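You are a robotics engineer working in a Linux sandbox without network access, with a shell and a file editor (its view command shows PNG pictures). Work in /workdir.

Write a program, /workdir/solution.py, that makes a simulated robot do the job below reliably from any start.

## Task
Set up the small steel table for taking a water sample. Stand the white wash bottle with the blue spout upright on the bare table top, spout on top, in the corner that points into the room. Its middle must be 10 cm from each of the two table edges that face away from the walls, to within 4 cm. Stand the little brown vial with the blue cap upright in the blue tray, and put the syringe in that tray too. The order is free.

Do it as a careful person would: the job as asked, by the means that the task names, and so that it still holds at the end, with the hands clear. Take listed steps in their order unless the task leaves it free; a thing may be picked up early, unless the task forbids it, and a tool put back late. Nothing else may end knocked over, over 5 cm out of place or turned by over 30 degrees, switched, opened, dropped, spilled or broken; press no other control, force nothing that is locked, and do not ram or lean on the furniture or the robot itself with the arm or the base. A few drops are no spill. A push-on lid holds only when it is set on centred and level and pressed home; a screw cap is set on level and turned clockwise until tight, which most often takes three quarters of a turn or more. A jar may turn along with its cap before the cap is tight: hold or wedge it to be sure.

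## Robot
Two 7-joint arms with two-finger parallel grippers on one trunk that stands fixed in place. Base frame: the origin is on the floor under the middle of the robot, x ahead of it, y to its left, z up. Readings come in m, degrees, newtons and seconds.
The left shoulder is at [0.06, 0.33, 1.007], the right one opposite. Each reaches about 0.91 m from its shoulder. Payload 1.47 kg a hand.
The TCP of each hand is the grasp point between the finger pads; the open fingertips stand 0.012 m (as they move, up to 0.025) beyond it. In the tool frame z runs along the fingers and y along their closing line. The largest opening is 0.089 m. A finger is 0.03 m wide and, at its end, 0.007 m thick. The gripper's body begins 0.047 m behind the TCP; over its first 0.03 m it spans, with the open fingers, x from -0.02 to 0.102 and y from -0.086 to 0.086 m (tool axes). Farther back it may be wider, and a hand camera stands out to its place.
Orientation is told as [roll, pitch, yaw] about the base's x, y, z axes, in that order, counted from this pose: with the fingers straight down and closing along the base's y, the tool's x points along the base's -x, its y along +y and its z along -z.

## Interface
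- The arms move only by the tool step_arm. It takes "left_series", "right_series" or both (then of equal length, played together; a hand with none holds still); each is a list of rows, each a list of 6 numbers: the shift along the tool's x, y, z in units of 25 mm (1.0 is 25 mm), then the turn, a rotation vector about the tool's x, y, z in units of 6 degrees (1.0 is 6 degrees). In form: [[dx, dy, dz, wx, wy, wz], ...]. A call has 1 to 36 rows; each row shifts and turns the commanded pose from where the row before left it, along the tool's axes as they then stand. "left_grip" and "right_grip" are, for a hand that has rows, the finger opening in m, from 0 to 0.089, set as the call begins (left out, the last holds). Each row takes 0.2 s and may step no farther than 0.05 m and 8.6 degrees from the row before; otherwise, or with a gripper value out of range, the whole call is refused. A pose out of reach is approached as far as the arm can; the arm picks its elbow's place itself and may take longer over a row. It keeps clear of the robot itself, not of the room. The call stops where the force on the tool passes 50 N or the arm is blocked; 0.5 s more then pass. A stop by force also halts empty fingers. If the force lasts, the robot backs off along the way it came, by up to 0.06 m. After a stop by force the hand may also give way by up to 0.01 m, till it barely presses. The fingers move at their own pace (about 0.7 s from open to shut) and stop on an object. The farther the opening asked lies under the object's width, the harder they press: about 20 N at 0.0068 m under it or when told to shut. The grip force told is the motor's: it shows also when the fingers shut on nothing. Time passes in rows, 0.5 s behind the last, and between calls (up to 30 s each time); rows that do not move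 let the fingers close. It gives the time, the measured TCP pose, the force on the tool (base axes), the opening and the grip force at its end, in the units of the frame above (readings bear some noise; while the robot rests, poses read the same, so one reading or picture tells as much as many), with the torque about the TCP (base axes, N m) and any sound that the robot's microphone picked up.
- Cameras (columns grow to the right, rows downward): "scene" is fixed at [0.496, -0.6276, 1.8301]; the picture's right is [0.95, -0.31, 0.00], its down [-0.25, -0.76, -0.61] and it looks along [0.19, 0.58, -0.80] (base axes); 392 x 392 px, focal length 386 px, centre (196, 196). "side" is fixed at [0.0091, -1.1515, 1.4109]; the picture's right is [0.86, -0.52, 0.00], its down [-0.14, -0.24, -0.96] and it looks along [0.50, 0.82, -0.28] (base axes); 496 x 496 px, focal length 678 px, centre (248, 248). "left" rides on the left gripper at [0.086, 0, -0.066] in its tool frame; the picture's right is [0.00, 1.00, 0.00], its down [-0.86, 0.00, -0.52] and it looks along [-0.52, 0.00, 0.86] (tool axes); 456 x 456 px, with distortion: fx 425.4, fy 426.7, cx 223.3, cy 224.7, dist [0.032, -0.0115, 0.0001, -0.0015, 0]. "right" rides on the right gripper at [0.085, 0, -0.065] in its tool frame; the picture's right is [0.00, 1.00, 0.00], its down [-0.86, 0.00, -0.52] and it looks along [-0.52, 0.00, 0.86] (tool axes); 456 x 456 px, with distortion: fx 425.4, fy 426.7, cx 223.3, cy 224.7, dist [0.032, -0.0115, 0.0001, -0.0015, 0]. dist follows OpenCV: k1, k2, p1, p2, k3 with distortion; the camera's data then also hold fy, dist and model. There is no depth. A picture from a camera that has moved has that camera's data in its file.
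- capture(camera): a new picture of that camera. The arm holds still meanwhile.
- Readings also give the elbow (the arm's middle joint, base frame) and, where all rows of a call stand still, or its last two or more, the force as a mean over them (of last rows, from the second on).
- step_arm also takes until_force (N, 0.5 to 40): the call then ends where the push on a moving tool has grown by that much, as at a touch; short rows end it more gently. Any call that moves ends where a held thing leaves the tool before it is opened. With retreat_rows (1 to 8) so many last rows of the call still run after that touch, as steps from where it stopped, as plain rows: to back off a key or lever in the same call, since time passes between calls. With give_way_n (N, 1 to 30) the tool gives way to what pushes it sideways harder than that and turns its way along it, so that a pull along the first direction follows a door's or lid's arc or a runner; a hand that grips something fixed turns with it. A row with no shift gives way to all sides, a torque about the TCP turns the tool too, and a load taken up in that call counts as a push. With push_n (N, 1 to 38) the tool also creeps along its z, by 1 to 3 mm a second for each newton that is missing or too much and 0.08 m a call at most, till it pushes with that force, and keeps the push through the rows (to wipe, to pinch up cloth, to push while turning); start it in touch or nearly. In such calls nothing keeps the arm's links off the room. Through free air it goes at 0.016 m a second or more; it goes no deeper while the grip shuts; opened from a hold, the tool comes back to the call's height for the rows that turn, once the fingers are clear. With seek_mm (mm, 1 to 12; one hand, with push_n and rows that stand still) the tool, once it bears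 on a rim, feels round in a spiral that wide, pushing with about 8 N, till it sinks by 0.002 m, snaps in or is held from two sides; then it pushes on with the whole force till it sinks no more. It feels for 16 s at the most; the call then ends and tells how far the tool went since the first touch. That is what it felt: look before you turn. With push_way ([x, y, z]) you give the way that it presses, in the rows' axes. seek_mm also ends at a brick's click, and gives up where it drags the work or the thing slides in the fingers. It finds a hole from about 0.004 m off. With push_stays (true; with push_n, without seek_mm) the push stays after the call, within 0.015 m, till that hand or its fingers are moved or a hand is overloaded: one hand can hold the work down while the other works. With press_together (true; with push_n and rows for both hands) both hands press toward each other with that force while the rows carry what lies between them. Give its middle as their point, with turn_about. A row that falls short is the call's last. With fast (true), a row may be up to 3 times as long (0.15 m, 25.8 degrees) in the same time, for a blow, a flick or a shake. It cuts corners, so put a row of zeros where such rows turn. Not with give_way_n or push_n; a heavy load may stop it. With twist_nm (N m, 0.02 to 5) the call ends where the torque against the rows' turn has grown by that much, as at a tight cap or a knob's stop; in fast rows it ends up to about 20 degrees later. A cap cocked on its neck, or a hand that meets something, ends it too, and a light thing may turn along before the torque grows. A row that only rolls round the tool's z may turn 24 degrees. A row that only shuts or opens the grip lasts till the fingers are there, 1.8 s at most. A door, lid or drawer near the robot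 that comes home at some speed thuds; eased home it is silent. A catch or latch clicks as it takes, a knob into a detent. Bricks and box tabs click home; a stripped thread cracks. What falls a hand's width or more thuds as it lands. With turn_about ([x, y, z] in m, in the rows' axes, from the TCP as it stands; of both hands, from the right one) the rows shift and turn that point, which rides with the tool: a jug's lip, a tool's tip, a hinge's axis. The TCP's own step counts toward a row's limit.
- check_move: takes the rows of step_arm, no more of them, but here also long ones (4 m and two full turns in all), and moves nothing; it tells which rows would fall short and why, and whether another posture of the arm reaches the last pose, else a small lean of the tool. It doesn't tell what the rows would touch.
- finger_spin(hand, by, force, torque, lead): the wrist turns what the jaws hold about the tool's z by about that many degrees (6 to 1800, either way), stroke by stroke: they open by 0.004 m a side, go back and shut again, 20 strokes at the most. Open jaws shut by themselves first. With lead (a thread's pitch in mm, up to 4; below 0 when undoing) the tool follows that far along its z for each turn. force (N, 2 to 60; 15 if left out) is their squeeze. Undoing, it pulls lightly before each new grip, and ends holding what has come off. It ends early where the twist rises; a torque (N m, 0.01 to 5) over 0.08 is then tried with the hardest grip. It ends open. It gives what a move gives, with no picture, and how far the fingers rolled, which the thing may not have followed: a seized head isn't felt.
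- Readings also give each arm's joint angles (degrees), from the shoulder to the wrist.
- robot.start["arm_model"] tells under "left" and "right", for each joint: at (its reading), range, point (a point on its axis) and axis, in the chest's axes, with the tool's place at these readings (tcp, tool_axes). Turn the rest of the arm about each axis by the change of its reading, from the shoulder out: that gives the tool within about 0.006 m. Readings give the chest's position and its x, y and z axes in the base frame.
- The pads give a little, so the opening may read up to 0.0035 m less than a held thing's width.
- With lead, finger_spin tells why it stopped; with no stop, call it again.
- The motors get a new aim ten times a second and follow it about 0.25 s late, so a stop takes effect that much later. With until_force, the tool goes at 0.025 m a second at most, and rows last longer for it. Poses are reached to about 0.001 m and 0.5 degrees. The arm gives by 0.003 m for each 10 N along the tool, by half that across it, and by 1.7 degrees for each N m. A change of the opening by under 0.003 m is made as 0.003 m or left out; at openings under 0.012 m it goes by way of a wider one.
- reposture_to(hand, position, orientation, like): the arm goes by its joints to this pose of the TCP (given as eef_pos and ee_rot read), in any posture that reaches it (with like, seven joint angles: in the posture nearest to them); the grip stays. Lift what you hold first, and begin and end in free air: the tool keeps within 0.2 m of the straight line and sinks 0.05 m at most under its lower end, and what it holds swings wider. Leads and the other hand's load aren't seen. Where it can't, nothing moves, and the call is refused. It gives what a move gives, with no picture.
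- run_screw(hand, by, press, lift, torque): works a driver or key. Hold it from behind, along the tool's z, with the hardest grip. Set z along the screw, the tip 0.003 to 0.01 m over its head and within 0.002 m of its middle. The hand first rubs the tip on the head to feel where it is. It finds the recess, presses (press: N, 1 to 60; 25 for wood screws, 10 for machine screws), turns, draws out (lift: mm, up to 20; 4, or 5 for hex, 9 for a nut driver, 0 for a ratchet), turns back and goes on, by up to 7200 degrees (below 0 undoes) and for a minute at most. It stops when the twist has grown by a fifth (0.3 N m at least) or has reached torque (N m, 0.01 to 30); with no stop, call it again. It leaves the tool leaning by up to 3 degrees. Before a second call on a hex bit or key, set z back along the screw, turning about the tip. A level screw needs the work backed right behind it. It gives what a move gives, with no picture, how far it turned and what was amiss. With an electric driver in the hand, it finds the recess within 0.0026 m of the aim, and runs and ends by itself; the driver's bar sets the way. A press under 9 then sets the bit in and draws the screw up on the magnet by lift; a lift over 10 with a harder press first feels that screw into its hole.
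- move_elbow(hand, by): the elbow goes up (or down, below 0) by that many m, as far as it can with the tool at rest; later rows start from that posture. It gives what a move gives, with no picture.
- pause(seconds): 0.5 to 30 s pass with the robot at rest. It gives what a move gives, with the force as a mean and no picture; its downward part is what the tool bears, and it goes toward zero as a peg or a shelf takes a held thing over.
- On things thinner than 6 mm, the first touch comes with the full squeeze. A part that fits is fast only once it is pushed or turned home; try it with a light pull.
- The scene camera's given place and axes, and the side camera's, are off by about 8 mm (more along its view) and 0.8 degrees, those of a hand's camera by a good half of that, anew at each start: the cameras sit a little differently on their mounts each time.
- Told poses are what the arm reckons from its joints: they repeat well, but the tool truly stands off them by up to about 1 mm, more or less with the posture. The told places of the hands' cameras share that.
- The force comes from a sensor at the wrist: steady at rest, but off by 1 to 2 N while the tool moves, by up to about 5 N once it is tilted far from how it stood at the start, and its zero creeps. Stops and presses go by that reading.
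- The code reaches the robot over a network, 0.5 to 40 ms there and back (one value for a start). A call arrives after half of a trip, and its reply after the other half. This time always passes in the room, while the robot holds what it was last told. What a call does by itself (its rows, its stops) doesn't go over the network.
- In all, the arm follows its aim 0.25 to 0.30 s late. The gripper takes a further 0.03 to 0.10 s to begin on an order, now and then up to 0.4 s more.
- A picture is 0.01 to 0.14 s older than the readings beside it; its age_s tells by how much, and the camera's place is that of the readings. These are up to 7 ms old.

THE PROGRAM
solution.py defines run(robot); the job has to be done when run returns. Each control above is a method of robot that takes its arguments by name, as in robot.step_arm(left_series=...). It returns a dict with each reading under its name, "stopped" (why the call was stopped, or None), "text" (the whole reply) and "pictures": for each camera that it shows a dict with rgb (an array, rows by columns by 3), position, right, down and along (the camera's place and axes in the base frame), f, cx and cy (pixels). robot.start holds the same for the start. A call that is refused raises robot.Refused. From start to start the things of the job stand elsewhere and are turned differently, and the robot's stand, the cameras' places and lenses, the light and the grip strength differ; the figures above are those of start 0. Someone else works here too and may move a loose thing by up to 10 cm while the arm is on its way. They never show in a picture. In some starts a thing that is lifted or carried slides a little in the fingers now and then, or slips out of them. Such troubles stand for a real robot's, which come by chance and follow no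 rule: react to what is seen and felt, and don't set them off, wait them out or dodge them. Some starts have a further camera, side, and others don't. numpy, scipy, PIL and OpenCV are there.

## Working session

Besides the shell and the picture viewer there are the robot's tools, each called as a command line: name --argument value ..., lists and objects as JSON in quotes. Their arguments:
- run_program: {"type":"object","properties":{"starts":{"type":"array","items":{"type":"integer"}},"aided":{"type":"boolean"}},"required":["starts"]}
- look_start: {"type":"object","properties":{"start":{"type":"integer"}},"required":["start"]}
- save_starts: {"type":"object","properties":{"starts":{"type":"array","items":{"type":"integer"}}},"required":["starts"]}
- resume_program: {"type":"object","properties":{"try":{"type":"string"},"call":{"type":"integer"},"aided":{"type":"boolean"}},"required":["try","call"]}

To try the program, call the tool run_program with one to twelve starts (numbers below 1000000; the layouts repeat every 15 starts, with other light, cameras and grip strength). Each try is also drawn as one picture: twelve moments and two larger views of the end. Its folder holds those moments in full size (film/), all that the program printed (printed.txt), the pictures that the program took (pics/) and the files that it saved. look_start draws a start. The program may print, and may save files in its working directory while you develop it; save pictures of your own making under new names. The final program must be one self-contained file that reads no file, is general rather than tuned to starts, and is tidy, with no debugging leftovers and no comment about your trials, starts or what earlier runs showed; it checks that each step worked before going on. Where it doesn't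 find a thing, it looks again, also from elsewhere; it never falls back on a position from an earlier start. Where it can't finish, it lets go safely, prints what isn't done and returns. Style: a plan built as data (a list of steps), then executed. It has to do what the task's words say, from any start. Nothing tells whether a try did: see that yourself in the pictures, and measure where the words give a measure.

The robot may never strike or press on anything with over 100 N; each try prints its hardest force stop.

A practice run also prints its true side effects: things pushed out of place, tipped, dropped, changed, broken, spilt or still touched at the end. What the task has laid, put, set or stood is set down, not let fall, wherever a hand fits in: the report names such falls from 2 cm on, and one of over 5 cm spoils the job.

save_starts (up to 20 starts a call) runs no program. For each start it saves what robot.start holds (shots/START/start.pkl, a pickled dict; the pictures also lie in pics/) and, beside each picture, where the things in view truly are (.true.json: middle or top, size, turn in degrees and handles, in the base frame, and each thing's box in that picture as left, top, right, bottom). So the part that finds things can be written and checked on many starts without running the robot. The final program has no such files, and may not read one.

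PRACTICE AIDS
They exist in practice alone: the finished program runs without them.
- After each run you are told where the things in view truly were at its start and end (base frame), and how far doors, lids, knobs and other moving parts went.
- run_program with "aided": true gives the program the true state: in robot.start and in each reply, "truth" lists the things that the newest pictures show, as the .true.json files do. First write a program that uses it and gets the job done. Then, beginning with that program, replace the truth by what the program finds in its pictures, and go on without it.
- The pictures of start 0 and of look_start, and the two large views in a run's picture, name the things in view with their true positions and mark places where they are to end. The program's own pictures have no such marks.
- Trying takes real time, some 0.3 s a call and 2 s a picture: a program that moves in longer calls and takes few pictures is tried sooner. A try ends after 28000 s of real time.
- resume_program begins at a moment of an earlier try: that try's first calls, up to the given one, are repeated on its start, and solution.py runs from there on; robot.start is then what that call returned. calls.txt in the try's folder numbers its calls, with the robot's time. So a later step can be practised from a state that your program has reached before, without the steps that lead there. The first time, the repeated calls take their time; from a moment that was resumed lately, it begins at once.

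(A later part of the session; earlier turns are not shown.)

run_program --starts '[106,113,116,117,110,2,4,11]' --aided true

```text
start 106: the program ran to its end; ended at 188 s after 105 calls; force stops 0; side effects: none; picture: runs/015_start106/film.png
truly, at the start (base frame, m): sample vial middle [0.525, 0.15, 0.88], turned 27.0 degrees; blue parts tray top [0.894, 0.118, 0.854], turned 32.0 degrees; filter syringe middle [0.735, 0.286, 0.861], turned 142.0 degrees; wash bottle middle [0.867, -0.333, 0.965], turned 102.0 degrees; service table top [0.785, 0.007, 0.85], turned 135.0 degrees; water polisher flush button middle [0.433, 0.462, 1.06], slid to -0.0 (shut 0.0, open 0.003); water polisher power switch middle [0.346, 0.544, 1.06], turned to 90.0 degrees (shut 0.0, open 90.0); water polisher feed valve middle [0.341, 0.51, 0.951], turned to 90.0 degrees (shut 0.0, open 90.0)
truly, at the end (base frame, m): sample vial middle [0.525, 0.15, 0.88], turned 27.0 degrees; blue parts tray top [0.894, 0.118, 0.854], turned 32.0 degrees; filter syringe middle [0.735, 0.286, 0.861], turned 142.0 degrees; wash bottle middle [0.863, -0.307, 0.965], turned 75.0 degrees; service table top [0.785, 0.007, 0.85], turned 135.0 degrees; water polisher flush button middle [0.433, 0.462, 1.06], slid to -0.0 (shut 0.0, open 0.003); water polisher power switch middle [0.346, 0.544, 1.06], turned to 90.0 degrees (shut 0.0, open 90.0); water polisher feed valve middle [0.341, 0.51, 0.951], turned to 90.0 degrees (shut 0.0, open 90.0)
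truly, parts that move: water polisher flush button slides from 0 (shut) to 3 (open) mm: -0 at the start, -0 to -0 on the way, -0 at the end; water polisher power switch turns from 0 (shut) to 90 (open) degrees: 90 at the start, 90 to 90 on the way, 90 at the end; water polisher feed valve turns from 0 (shut) to 90 (open) degrees: 90 at the start, 90 to 90 on the way, 90 at the end
ok40 ok40 ok40 ok40 SLIP40up

start 113: the program ran to its end; ended at 164 s after 100 calls; force stops 0; side effects: none; picture: runs/015_start113/film.png
truly, at the start (base frame, m): sample vial middle [0.552, -0.139, 0.88], turned -139.0 degrees; blue parts tray top [0.817, 0.076, 0.854], turned 42.0 degrees; filter syringe middle [0.436, -0.089, 0.861], turned 167.0 degrees; wash bottle middle [0.845, -0.431, 0.965], turned 137.0 degrees; service table top [0.75, -0.099, 0.85], turned 135.0 degrees; water polisher feed valve middle [0.305, 0.404, 0.951], turned to 90.0 degrees (shut 0.0, open 90.0)
truly, at the end (base frame, m): sample vial middle [0.552, -0.139, 0.88], turned -139.0 degrees; blue parts tray top [0.817, 0.076, 0.854], turned 42.0 degrees; filter syringe middle [0.436, -0.089, 0.861], turned 167.0 degrees; wash bottle middle [0.79, -0.36, 0.965], turned 60.0 degrees; service table top [0.75, -0.099, 0.85], turned 135.0 degrees; water polisher power switch middle [0.31, 0.438, 1.06], turned to 90.0 degrees (shut 0.0, open 90.0); water polisher feed valve middle [0.305, 0.404, 0.951], turned to 90.0 degrees (shut 0.0, open 90.0)
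truly, parts that move: water polisher feed valve turns from 0 (shut) to 90 (open) degrees: 90 at the start, 90 to 90 on the way, 90 at the end; water polisher power switch turns from 0 (shut) to 90 (open) degrees: 90 at the start, 90 to 90 on the way, 90 at the end
SLIP60up ok40 ok40 SLIP40up SLIP40up

start 116: the program ran to its end; ended at 11 s after 7 calls; force stops 0; side effects: none; picture: runs/015_start116/film.png
truly, at the start (base frame, m): sample vial middle [0.469, 0.033, 0.88], turned -40.0 degrees; blue parts tray top [0.783, 0.127, 0.854], turned -152.0 degrees; filter syringe middle [0.669, 0.307, 0.861], turned -92.0 degrees; wash bottle middle [0.847, -0.359, 0.965], turned -111.0 degrees; service table top [0.75, -0.028, 0.85], turned 135.0 degrees; water polisher flush button middle [0.398, 0.426, 1.06], slid to -0.0 (shut 0.0, open 0.003); water polisher power switch middle [0.31, 0.509, 1.06], turned to 90.0 degrees (shut 0.0, open 90.0); water polisher feed valve middle [0.305, 0.475, 0.951], turned to 90.0 degrees (shut 0.0, open 90.0)
truly, at the end (base frame, m): sample vial middle [0.469, 0.033, 0.88], turned -40.0 degrees; blue parts tray top [0.783, 0.127, 0.854], turned -152.0 degrees; filter syringe middle [0.669, 0.307, 0.861], turned -92.0 degrees; wash bottle middle [0.847, -0.359, 0.965], turned -111.0 degrees; service table top [0.75, -0.028, 0.85], turned 135.0 degrees; water polisher flush button middle [0.398, 0.426, 1.06], slid to -0.0 (shut 0.0, open 0.003); water polisher power switch middle [0.31, 0.509, 1.06], turned to 90.0 degrees (shut 0.0, open 90.0); water polisher feed valve middle [0.305, 0.475, 0.951], turned to 90.0 degrees (shut 0.0, open 90.0)
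truly, parts that move: water polisher flush button slides from 0 (shut) to 3 (open) mm: -0 at the start, -0 to -0 on the way, -0 at the end; water polisher power switch turns from 0 (shut) to 90 (open) degrees: 90 at the start, 90 to 90 on the way, 90 at the end; water polisher feed valve turns from 0 (shut) to 90 (open) degrees: 90 at the start, 90 to 90 on the way, 90 at the end
none

start 117: the program ran to its end; ended at 201 s after 104 calls; force stops 0; side effects: none; picture: runs/015_start117/film.png
truly, at the start (base frame, m): sample vial middle [0.529, 0.165, 0.88], turned 1.0 degrees; blue parts tray top [0.827, 0.115, 0.854], turned 45.0 degrees; filter syringe middle [0.749, 0.369, 0.861], turned 139.0 degrees; wash bottle middle [0.882, -0.21, 0.965], turned -177.0 degrees; service table top [0.785, 0.007, 0.85], turned 135.0 degrees; water polisher flush button middle [0.433, 0.462, 1.06], slid to -0.0 (shut 0.0, open 0.003); water polisher power switch middle [0.346, 0.544, 1.06], turned to 90.0 degrees (shut 0.0, open 90.0)
truly, at the end (base frame, m): sample vial middle [0.529, 0.165, 0.88], turned 1.0 degrees; blue parts tray top [0.827, 0.115, 0.854], turned 45.0 degrees; filter syringe middle [0.749, 0.369, 0.861], turned 139.0 degrees; wash bottle middle [0.644, -0.041, 0.965], turned 175.0 degrees; service table top [0.785, 0.007, 0.85], turned 135.0 degrees; water polisher flush button middle [0.433, 0.462, 1.06], slid to -0.0 (shut 0.0, open 0.003); water polisher power switch middle [0.346, 0.544, 1.06], turned to 90.0 degrees (shut 0.0, open 90.0); water polisher feed valve middle [0.341, 0.51, 0.951], turned to 90.0 degrees (shut 0.0, open 90.0)
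truly, parts that move: water polisher flush button slides from 0 (shut) to 3 (open) mm: -0 at the start, -0 to -0 on the way, -0 at the end; water polisher power switch turns from 0 (shut) to 90 (open) degrees: 90 at the start, 90 to 90 on the way, 90 at the end; water polisher feed valve turns from 0 (shut) to 90 (open) degrees: 90 at the start, 90 to 90 on the way, 90 at the end
ok80 ok50 ok50 ok50 SLIP50up

start 110: the program ran to its end; ended at 158 s after 98 calls; force stops 0; side effects: wash bottle tipped; wash bottle was dropped, not set down; picture: runs/015_start110/film.png
truly, at the start (base frame, m): sample vial middle [0.606, 0.054, 0.88], turned -56.0 degrees; blue parts tray top [0.846, 0.151, 0.854], turned 58.0 degrees; filter syringe middle [0.672, 0.291, 0.861], turned -63.0 degrees; wash bottle middle [0.839, -0.339, 0.965], turned -106.0 degrees; service table top [0.785, 0.007, 0.85], turned 135.0 degrees; water polisher flush button middle [0.433, 0.462, 1.06], slid to -0.0 (shut 0.0, open 0.003); water polisher power switch middle [0.346, 0.544, 1.06], turned to 90.0 degrees (shut 0.0, open 90.0); water polisher feed valve middle [0.341, 0.51, 0.951], turned to 90.0 degrees (shut 0.0, open 90.0)
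truly, at the end (base frame, m): sample vial middle [0.606, 0.054, 0.88], turned -56.0 degrees; blue parts tray top [0.846, 0.151, 0.854], turned 58.0 degrees; filter syringe middle [0.672, 0.291, 0.861], turned -63.0 degrees; wash bottle middle [0.936, -0.211, 0.884], turned 59.0 degrees; service table top [0.785, 0.007, 0.85], turned 135.0 degrees; water polisher flush button middle [0.433, 0.462, 1.06], slid to -0.0 (shut 0.0, open 0.003); water polisher power switch middle [0.346, 0.544, 1.06], turned to 90.0 degrees (shut 0.0, open 90.0); water polisher feed valve middle [0.341, 0.51, 0.951], turned to 90.0 degrees (shut 0.0, open 90.0)
truly, parts that move: water polisher flush button slides from 0 (shut) to 3 (open) mm: -0 at the start, -0 to -0 on the way, -0 at the end; water polisher power switch turns from 0 (shut) to 90 (open) degrees: 90 at the start, 90 to 90 on the way, 90 at the end; water polisher feed valve turns from 0 (shut) to 90 (open) degrees: 90 at the start, 90 to 90 on the way, 90 at the end
ok40 SLIP40up SLIP40up ok40 SLIP40DOWN

start 2: the program ran to its end; ended at 176 s after 99 calls; force stops 0; side effects: none; picture: runs/015_start2/film.png
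truly, at the start (base frame, m): sample vial middle [0.49, -0.105, 0.88], turned 97.0 degrees; blue parts tray top [0.788, 0.009, 0.854], turned 23.0 degrees; filter syringe middle [0.627, 0.159, 0.861], turned 57.0 degrees; wash bottle middle [0.7, -0.23, 0.965], turned -42.0 degrees; service table top [0.75, -0.028, 0.85], turned 135.0 degrees; water polisher flush button middle [0.398, 0.426, 1.06], slid to -0.0 (shut 0.0, open 0.003)
truly, at the end (base frame, m): sample vial middle [0.49, -0.105, 0.88], turned 97.0 degrees; blue parts tray top [0.788, 0.009, 0.854], turned 23.0 degrees; filter syringe middle [0.627, 0.159, 0.861], turned 57.0 degrees; wash bottle middle [0.453, 0.022, 0.965], turned 17.0 degrees; service table top [0.75, -0.028, 0.85], turned 135.0 degrees; water polisher flush button middle [0.398, 0.426, 1.06], slid to -0.0 (shut 0.0, open 0.003); water polisher power switch middle [0.31, 0.509, 1.06], turned to 90.0 degrees (shut 0.0, open 90.0); water polisher feed valve middle [0.305, 0.475, 0.951], turned to 90.0 degrees (shut 0.0, open 90.0)
truly, parts that move: water polisher flush button slides from 0 (shut) to 3 (open) mm: -0 at the start, -0 to -0 on the way, -0 at the end; water polisher power switch turns from 0 (shut) to 90 (open) degrees: 90 at the start, 90 to 90 on the way, 90 at the end; water polisher feed valve turns from 0 (shut) to 90 (open) degrees: 90 at the start, 90 to 90 on the way, 90 at the end
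SLIP40up ok40 SLIP40up ok40 ok40

start 4: the program ran to its end; ended at 212 s after 113 calls; force stops 0; side effects: none; picture: runs/015_start4/film.png
truly, at the start (base frame, m): sample vial middle [0.504, 0.063, 0.88], turned 113.0 degrees; blue parts tray top [0.811, 0.036, 0.854], turned 45.0 degrees; filter syringe middle [0.545, -0.025, 0.861], turned 50.0 degrees; wash bottle middle [0.831, -0.396, 0.965], turned -60.0 degrees; service table top [0.75, -0.099, 0.85], turned 135.0 degrees; water polisher flush button middle [0.398, 0.355, 1.06], slid to -0.0 (shut 0.0, open 0.003); water polisher power switch middle [0.31, 0.438, 1.06], turned to 90.0 degrees (shut 0.0, open 90.0); water polisher feed valve middle [0.305, 0.404, 0.951], turned to 90.0 degrees (shut 0.0, open 90.0)
truly, at the end (base frame, m): sample vial middle [0.504, 0.063, 0.88], turned 113.0 degrees; blue parts tray top [0.811, 0.036, 0.854], turned 45.0 degrees; filter syringe middle [0.545, -0.025, 0.861], turned 50.0 degrees; wash bottle middle [0.451, -0.049, 0.965], turned -30.0 degrees; service table top [0.75, -0.099, 0.85], turned 135.0 degrees; water polisher flush button middle [0.398, 0.355, 1.06], slid to -0.0 (shut 0.0, open 0.003); water polisher power switch middle [0.31, 0.438, 1.06], turned to 90.0 degrees (shut 0.0, open 90.0); water polisher feed valve middle [0.305, 0.404, 0.951], turned to 90.0 degrees (shut 0.0, open 90.0)
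truly, parts that move: water polisher flush button slides from 0 (shut) to 3 (open) mm: -0 at the start, -0 to -0 on the way, -0 at the end; water polisher power switch turns from 0 (shut) to 90 (open) degrees: 90 at the start, 90 to 90 on the way, 90 at the end; water polisher feed valve turns from 0 (shut) to 90 (open) degrees: 90 at the start, 90 to 90 on the way, 90 at the end
ok40 ok40 ok40 ok40 ok40

start 11: the program ran to its end; ended at 11 s after 7 calls; force stops 0; side effects: none; picture: runs/015_start11/film.png
truly, at the start (base frame, m): sample vial middle [0.469, 0.033, 0.88], turned -40.0 degrees; blue parts tray top [0.783, 0.127, 0.854], turned -152.0 degrees; filter syringe middle [0.669, 0.307, 0.861], turned -92.0 degrees; wash bottle middle [0.847, -0.359, 0.965], turned -111.0 degrees; service table top [0.75, -0.028, 0.85], turned 135.0 degrees; water polisher flush button middle [0.398, 0.426, 1.06], slid to -0.0 (shut 0.0, open 0.003); water polisher feed valve middle [0.305, 0.475, 0.951], turned to 90.0 degrees (shut 0.0, open 90.0)
truly, at the end (base frame, m): sample vial middle [0.469, 0.033, 0.88], turned -40.0 degrees; blue parts tray top [0.783, 0.127, 0.854], turned -152.0 degrees; filter syringe middle [0.669, 0.307, 0.861], turned -92.0 degrees; wash bottle middle [0.847, -0.359, 0.965], turned -111.0 degrees; service table top [0.75, -0.028, 0.85], turned 135.0 degrees; water polisher flush button middle [0.398, 0.426, 1.06], slid to -0.0 (shut 0.0, open 0.003); water polisher feed valve middle [0.305, 0.475, 0.951], turned to 90.0 degrees (shut 0.0, open 90.0)
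truly, parts that move: water polisher flush button slides from 0 (shut) to 3 (open) mm: -0 at the start, -0 to -0 on the way, -0 at the end; water polisher feed valve turns from 0 (shut) to 90 (open) degrees: 90 at the start, 90 to 90 on the way, 90 at the end
none
```

```bash
cd /workdir && wc -l src/*.py && cat dev/build.sh && cat src/a_head.py src/b_models.py
```

```text
  176 src/a_head.py
  137 src/b_models.py
  151 src/c_arm.py
  237 src/d_sight.py
  176 src/d_table.py
  370 src/e_plan.py
   96 src/f_body.py
   84 src/g_work.py
  227 src/h_worker.py
 1654 total
#!/bin/bash
cd /workdir
case $1 in
aided) cat src/a_head.py src/b_models.py src/c_arm.py src/e_plan.py src/f_body.py src/g_work.py src/h_worker.py dev/aided_sight.py dev/logtail.py > solution.py;;
dev) cat src/*.py dev/logtail.py > solution.py;;
final) cat src/*.py > solution.py;;
esac
python3 -m py_compile solution.py
"""Set up the steel table for a water sample.

The wash bottle goes to the table's free corner, the vial and the syringe into the blue tray.
Things are found by fitting their shapes to camera pictures. Every move is rehearsed on a model of
the arms and the room before it is made, and checked by sight and feel afterwards.
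Lengths are in m and angles in degrees; a pose is a 4 x 4 matrix in the base frame.
"""
from collections import namedtuple
from contextlib import suppress
from dataclasses import dataclass
from functools import cached_property
from itertools import chain, islice, product

import cv2
import numpy as np
from scipy.optimize import least_squares
from scipy.spatial.distance import cdist
from scipy.spatial.transform import Rotation

X, Y, Z = np.eye(3)
HANDS = ("left", "right")


class Setback(Exception):
    """A step went otherwise than planned; it can be planned anew and tried again."""


class NoWay(Exception):
    """No safe way was found as things stand."""


# ------------------------------------------------------------------------------------------------
# Geometry
# ------------------------------------------------------------------------------------------------

def shift(offset):
    offset = np.asarray(offset, float)
    pose = np.tile(np.eye(4), offset.shape[:-1] + (1, 1))
    pose[..., :3, 3] = offset
    return pose


def turn(axis, degrees):
    angle = np.radians(np.asarray(degrees, float))[..., None, None]
    cross = np.cross(np.eye(3), axis)
    pose = np.tile(np.eye(4), angle.shape[:-2] + (1, 1))
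    pose[..., :3, :3] += np.sin(angle) * cross + (1 - np.cos(angle)) * (cross @ cross)
    return pose


def apply(pose, points):
    """Points (k, 3) under one pose or many: (..., k, 3)."""
    return np.asarray(points) @ np.swapaxes(pose[..., :3, :3], -1, -2) + pose[..., None, :3, 3]


def place(pose):
    return pose[..., :3, 3]


def length(vector):
    return np.linalg.norm(vector, axis=-1)


def heading(vector):
    return np.degrees(np.arctan2(vector[..., 1], vector[..., 0]))


def grid(*axes):
    return np.array(list(product(*axes)), float)


def span(low, high, step):
    """Evenly spaced values from low to high, no more than a step apart."""
    return np.linspace(low, high, int(np.ceil(max(high - low, 0) / step - 1e-6)) + 1)


def turn_between(start, end):
    """The rotation vector from one pose to another, in the first one's axes."""
    return Rotation.from_matrix(start[:3, :3].T @ end[:3, :3]).as_rotvec(degrees=True)


def blend(start, end, part):
    """The pose, or poses, so far along the straight way from start to end."""
    part = np.asarray(part, float)[..., None]
    pose = shift(place(start) + part * (place(end) - place(start)))
    rotation = Rotation.from_rotvec(part * turn_between(start, end), degrees=True)
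    pose[..., :3, :3] = start[:3, :3] @ rotation.as_matrix()
    return pose


def line(start, end):
    """The poses of a straight move, without its start."""
    count = max(length(place(end) - place(start)) / 0.015, length(turn_between(start, end)) / 5, 1)
    return blend(start, end, np.linspace(0, 1, int(np.ceil(count)) + 1)[1:])


@dataclass
class Solid:
    """A box, or a cylinder along its z, that is to be given a margin of room."""
    pose: np.ndarray
    half: np.ndarray
    cylinder: bool = False
    colour: str = None
    margin: float = 0.0

    def at(self, pose, margin):
        return Solid(pose @ self.pose, self.half, self.cylinder, self.colour, margin)

    def distance(self, points):
        local = np.abs((points - place(self.pose)) @ self.pose[:3, :3])
        if self.cylinder:
            out = [np.hypot(local[..., 0], local[..., 1]) - self.half[0], local[..., 2] - self.half[2]]
        else:
            out = [local[..., i] - self.half[i] for i in range(3)]
        outside = np.sqrt(sum(np.maximum(side, 0) ** 2 for side in out))
        return outside + np.minimum(np.maximum.reduce(out), 0) - self.margin

    def hit(self, origins, rays):
        """How many times its own length each ray goes before it meets the solid; endless if it misses."""
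        start, way = (origins - place(self.pose)) @ self.pose[:3, :3], rays @ self.pose[:3, :3] + 1e-12
        centre, reach = -start / way, np.abs(self.half / way)
        enter, leave = centre[..., 2] - reach[..., 2], centre[..., 2] + reach[..., 2]
        if self.cylinder:
            speed = np.hypot(way[..., 0], way[..., 1])
            nearest = -(start[..., 0] * way[..., 0] + start[..., 1] * way[..., 1]) / speed ** 2
            inside = self.half[0] ** 2 - ((start[..., 0] * way[..., 1] - start[..., 1] * way[..., 0]) / speed) ** 2
            sides = [(nearest, np.sign(inside) * np.sqrt(np.abs(inside)) / speed)]
        else:
            sides = [(centre[..., i], reach[..., i]) for i in (0, 1)]
        for mean, half in sides:
            enter, leave = np.maximum(enter, mean - half), np.minimum(leave, mean + half)
        return np.where((enter < leave) & (leave > 0), enter, np.inf)


def box(low, high, colour=None):
    low, high = np.array(low, float), np.array(high, float)
    return Solid(shift((low + high) / 2), (high - low) / 2, False, colour)


def rod(start, end, radius, colour=None):
    start, end = np.array(start, float), np.array(end, float)
    way = end - start
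    pose = shift((start + end) / 2) @ turn(Z, heading(way)) @ turn(Y, np.degrees(np.arccos(way[2] / length(way))))
    return Solid(pose, np.array([radius, radius, length(way) / 2]), True, colour)


def drum(bottom, top, radius, colour=None):
    return rod(bottom * Z, top * Z, radius, colour)


def tube(corners, radius, colour=None):
    return [rod(start, end, radius, colour) for start, end in zip(corners, corners[1:])]


def balls_in(low, high, radius):
    """Balls (x, y, z, radius) that fill a box."""
    return grid(*(span(a + radius, b - radius, 1.8 * radius) for a, b in zip(low, high)), [radius])


def balls_along(start, end, radius):
    start, end = np.array(start, float), np.array(end, float)
    parts = span(0, 1, 1.2 * radius / max(length(end - start), 1e-6))[:, None]
    return np.c_[start + parts * (end - start), np.full(len(parts), radius)]


def clearance(centres, radii, solids):
    """The least room between balls (..., k, 3) and solids: (...). Far solids are passed over."""
    room = np.full(centres.shape[:-2], 0.2)
    if centres.size:
        low, high = centres.reshape(-1, 3).min(0), centres.reshape(-1, 3).max(0)
        for solid in solids:
            if solid.distance((low + high) / 2) < length(high - low) / 2 + np.max(radii) + 0.05:
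                room = np.minimum(room, (solid.distance(centres) - radii).min(-1))
    return room


# ------------------------------------------------------------------------------------------------
# The shapes of the furniture and the things
# ------------------------------------------------------------------------------------------------

# The table's frame lies in the middle of its top: x along the long side towards one wall, y towards
# the other. So the corner that points into the room is the one at -x, -y.
TABLE_HEIGHT = 0.85
TABLE_HALF = np.array([0.35, 0.28, 0.0])
TABLE_TOP = box((-0.35, -0.28, -0.04), (0.35, 0.28, 0.0))
POSTS = grid((-0.35, 0.35), (-0.28, 0.28), [0.0])
HOLES = grid(np.linspace(-0.265, 0.265, 18), np.linspace(-0.21, 0.21, 15), [0.0])
HOLE_RADIUS, HOLE_PITCH = 0.01, 0.0306
ROOM = [box((-2.0, 0.37, -1.0), (1.0, 1.0, 2.0)),           # back wall
        box((0.51, -2.0, -1.0), (1.0, 1.0, 2.0)),           # side wall
        box((-2.0, 0.075, -0.02), (-0.485, 0.4, 0.56)),     # water polisher
        box((-2.0, 0.05, 0.03), (-0.54, 0.1, 0.37)),        # its gauge and button
        box((-2.0, 0.03, 0.03), (-0.63, 0.1, 0.37)),        # its valve, switch and handle
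        box((-2.0, 0.2, -1.0), (-0.485, 0.4, 2.0))]         # its pipes
MAST = rod((-0.07, 0, 0.7), (-0.07, 0, 2.0), 0.04)          # the robot's own, in the base frame
AIRSPACE = box((-0.35, -0.28, 0.0), (0.35, 0.28, 0.24))     # where anything on the table may be
BOTTLE_SPOT = np.array([0.10, 0.10, 0.0]) - TABLE_HALF

TRAY_HALF = np.array([0.15, 0.10, 0.0])
TRAY_FLOOR = 0.004
TRAY_HEIGHT = 0.07

# A grip: where along a thing's axis it is taken, and its width there.
Grip = namedtuple("Grip", "along width")


@dataclass
class Shape:
    """A thing's parts in its own frame, whose z runs along the thing from its foot."""
    parts: list
    size: float = 0.0              # along z
    girth: float = 0.0             # the height of its axis when it lies
    standing_grips: tuple = ()
    lying_grips: tuple = ()

    @cached_property
    def balls(self):
        """Small balls just under the thing's surface."""
        centres = []
        for part in self.parts:
            inner = np.maximum(part.half - 0.004, 0)
            if part.cylinder:
                around, along = grid(np.arange(0, 360, 45), span(-part.half[2], part.half[2], 0.012)).T
                points = turn(Z, around)[:, :3, 0] * inner + along[:, None] * Z
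            else:
                points = grid(*(span(-half, half, 0.015) for half in inner))
            centres.append(apply(part.pose, points))
        return np.insert(np.unique(np.concatenate(centres).round(4), axis=0), 3, 0.004, axis=1)


GLASSES_SIDE = np.array([(0.0, 0.077, 0.043), (0.038, 0.0715, 0.043), (0.064, 0.056, 0.043), (0.074, 0.033, 0.043),
                         (0.067, -0.037, 0.041), (0.06, -0.073, 0.003)])
GLASSES_FRAME = np.r_[GLASSES_SIDE[:0:-1] * [-1, 1, 1], GLASSES_SIDE]
SPOUT = [(0, 0, 0.168), (0, 0, 0.215), (0.007, 0, 0.2235), (0.041, 0, 0.2225)]

SHAPES = {
    "tray": Shape([box((-0.15, -0.1, 0), (-0.143, 0.1, 0.07)), box((0.143, -0.1, 0), (0.15, 0.1, 0.07)),
                   box((-0.15, -0.1, 0), (0.15, -0.093, 0.07)), box((-0.15, 0.093, 0), (0.15, 0.1, 0.07))]),
    "bottle": Shape([drum(0.148, 0.169, 0.023, "blue"), *tube(SPOUT, 0.0037, "blue"), drum(0.0, 0.124, 0.0357, "white"),
                     drum(0.124, 0.138, 0.032), drum(0.138, 0.148, 0.022)],
                    0.23, 0.036, (Grip(0.166, 0.046), Grip(0.171, 0.046)), (Grip(0.08, 0.072),)),
    "glasses": Shape([*tube(GLASSES_FRAME[5::-1], 0.0028, "black"), *tube(GLASSES_FRAME[5:], 0.0028, "black"),
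                      *tube(GLASSES_FRAME[2:-2] * [1, 1, 0.5], 0.006)]),
    "syringe": Shape([drum(0.0005, 0.0075, 0.0113, "blue"), drum(0.012, 0.092, 0.0075, "white"),
                      box((-0.0105, -0.016, 0.092), (0.0105, 0.016, 0.095), "white"), drum(0.095, 0.118, 0.0037, "white"),
                      box((-0.0085, -0.0085, 0.118), (0.0085, 0.0085, 0.12), "white")],
                     0.12, 0.011, (), (Grip(0.056, 0.016), Grip(0.04, 0.016), Grip(0.07, 0.016))),
    "vial": Shape([drum(0.046, 0.058, 0.0139, "blue"), drum(0.001, 0.046, 0.0123, "brown")],
                  0.06, 0.013, (Grip(0.045, 0.027),), (Grip(0.042, 0.027),)),
}


def standing(spot, yaw):
    return shift(spot) @ turn(Z, yaw)


def lying(name, spot, yaw):
    """The pose of a thing that lies with its middle over a spot and its axis at a heading."""
    shape = SHAPES[name]
    return standing(spot, yaw) @ shift(shape.girth * Z) @ turn(Y, 90) @ shift(-shape.size / 2 * Z)


def is_upright(pose):
    return pose[2, 2] > 0.9


def middle(name, pose):
    return apply(pose, [SHAPES[name].size / 2 * Z])[..., 0, :]


def ends(name, pose):
    return apply(pose, [0 * Z, SHAPES[name].size * Z])


def room_around(name, poses, solids):
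    balls = SHAPES[name].balls
    return clearance(apply(poses, balls[:, :3]), balls[:, 3], solids)


class World:
    """Where the table and the things on it were last seen."""

    def __init__(self):
        self.table = None
        self.things = {}

    def in_tray(self, points, inset=0.0):
        if "tray" not in self.things:
            return np.zeros(len(points), bool)
        local = apply(np.linalg.inv(self.things["tray"]), points)
        return (np.abs(local[..., :2]) < TRAY_HALF[:2] - inset).all(-1)

    def ground(self, points):
        """The height of the surface under points."""
        return TABLE_HEIGHT + TRAY_FLOOR * self.in_tray(points)

    def surfaces(self):
        solids = [TABLE_TOP.at(self.table, 0.001)]
        if "tray" in self.things:
            solids.append(box(-TRAY_HALF, TRAY_HALF + TRAY_FLOOR * Z).at(self.things["tray"], 0.001))
        return solids

    def fixtures(self):
        posts = [rod(post - 0.8 * Z, post + 0.025 * Z, 0.023).at(self.table, 0.005) for post in POSTS]
        return posts + [solid.at(self.table, 0.012) for solid in ROOM] + [MAST]

    def solids_of(self, name, margin=0.005):
        return [part.at(self.things[name], margin) for part in SHAPES[name].parts]

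    def obstacles(self, without=None):
        return self.fixtures() + [s for name in self.things if name != without for s in self.solids_of(name)]
```

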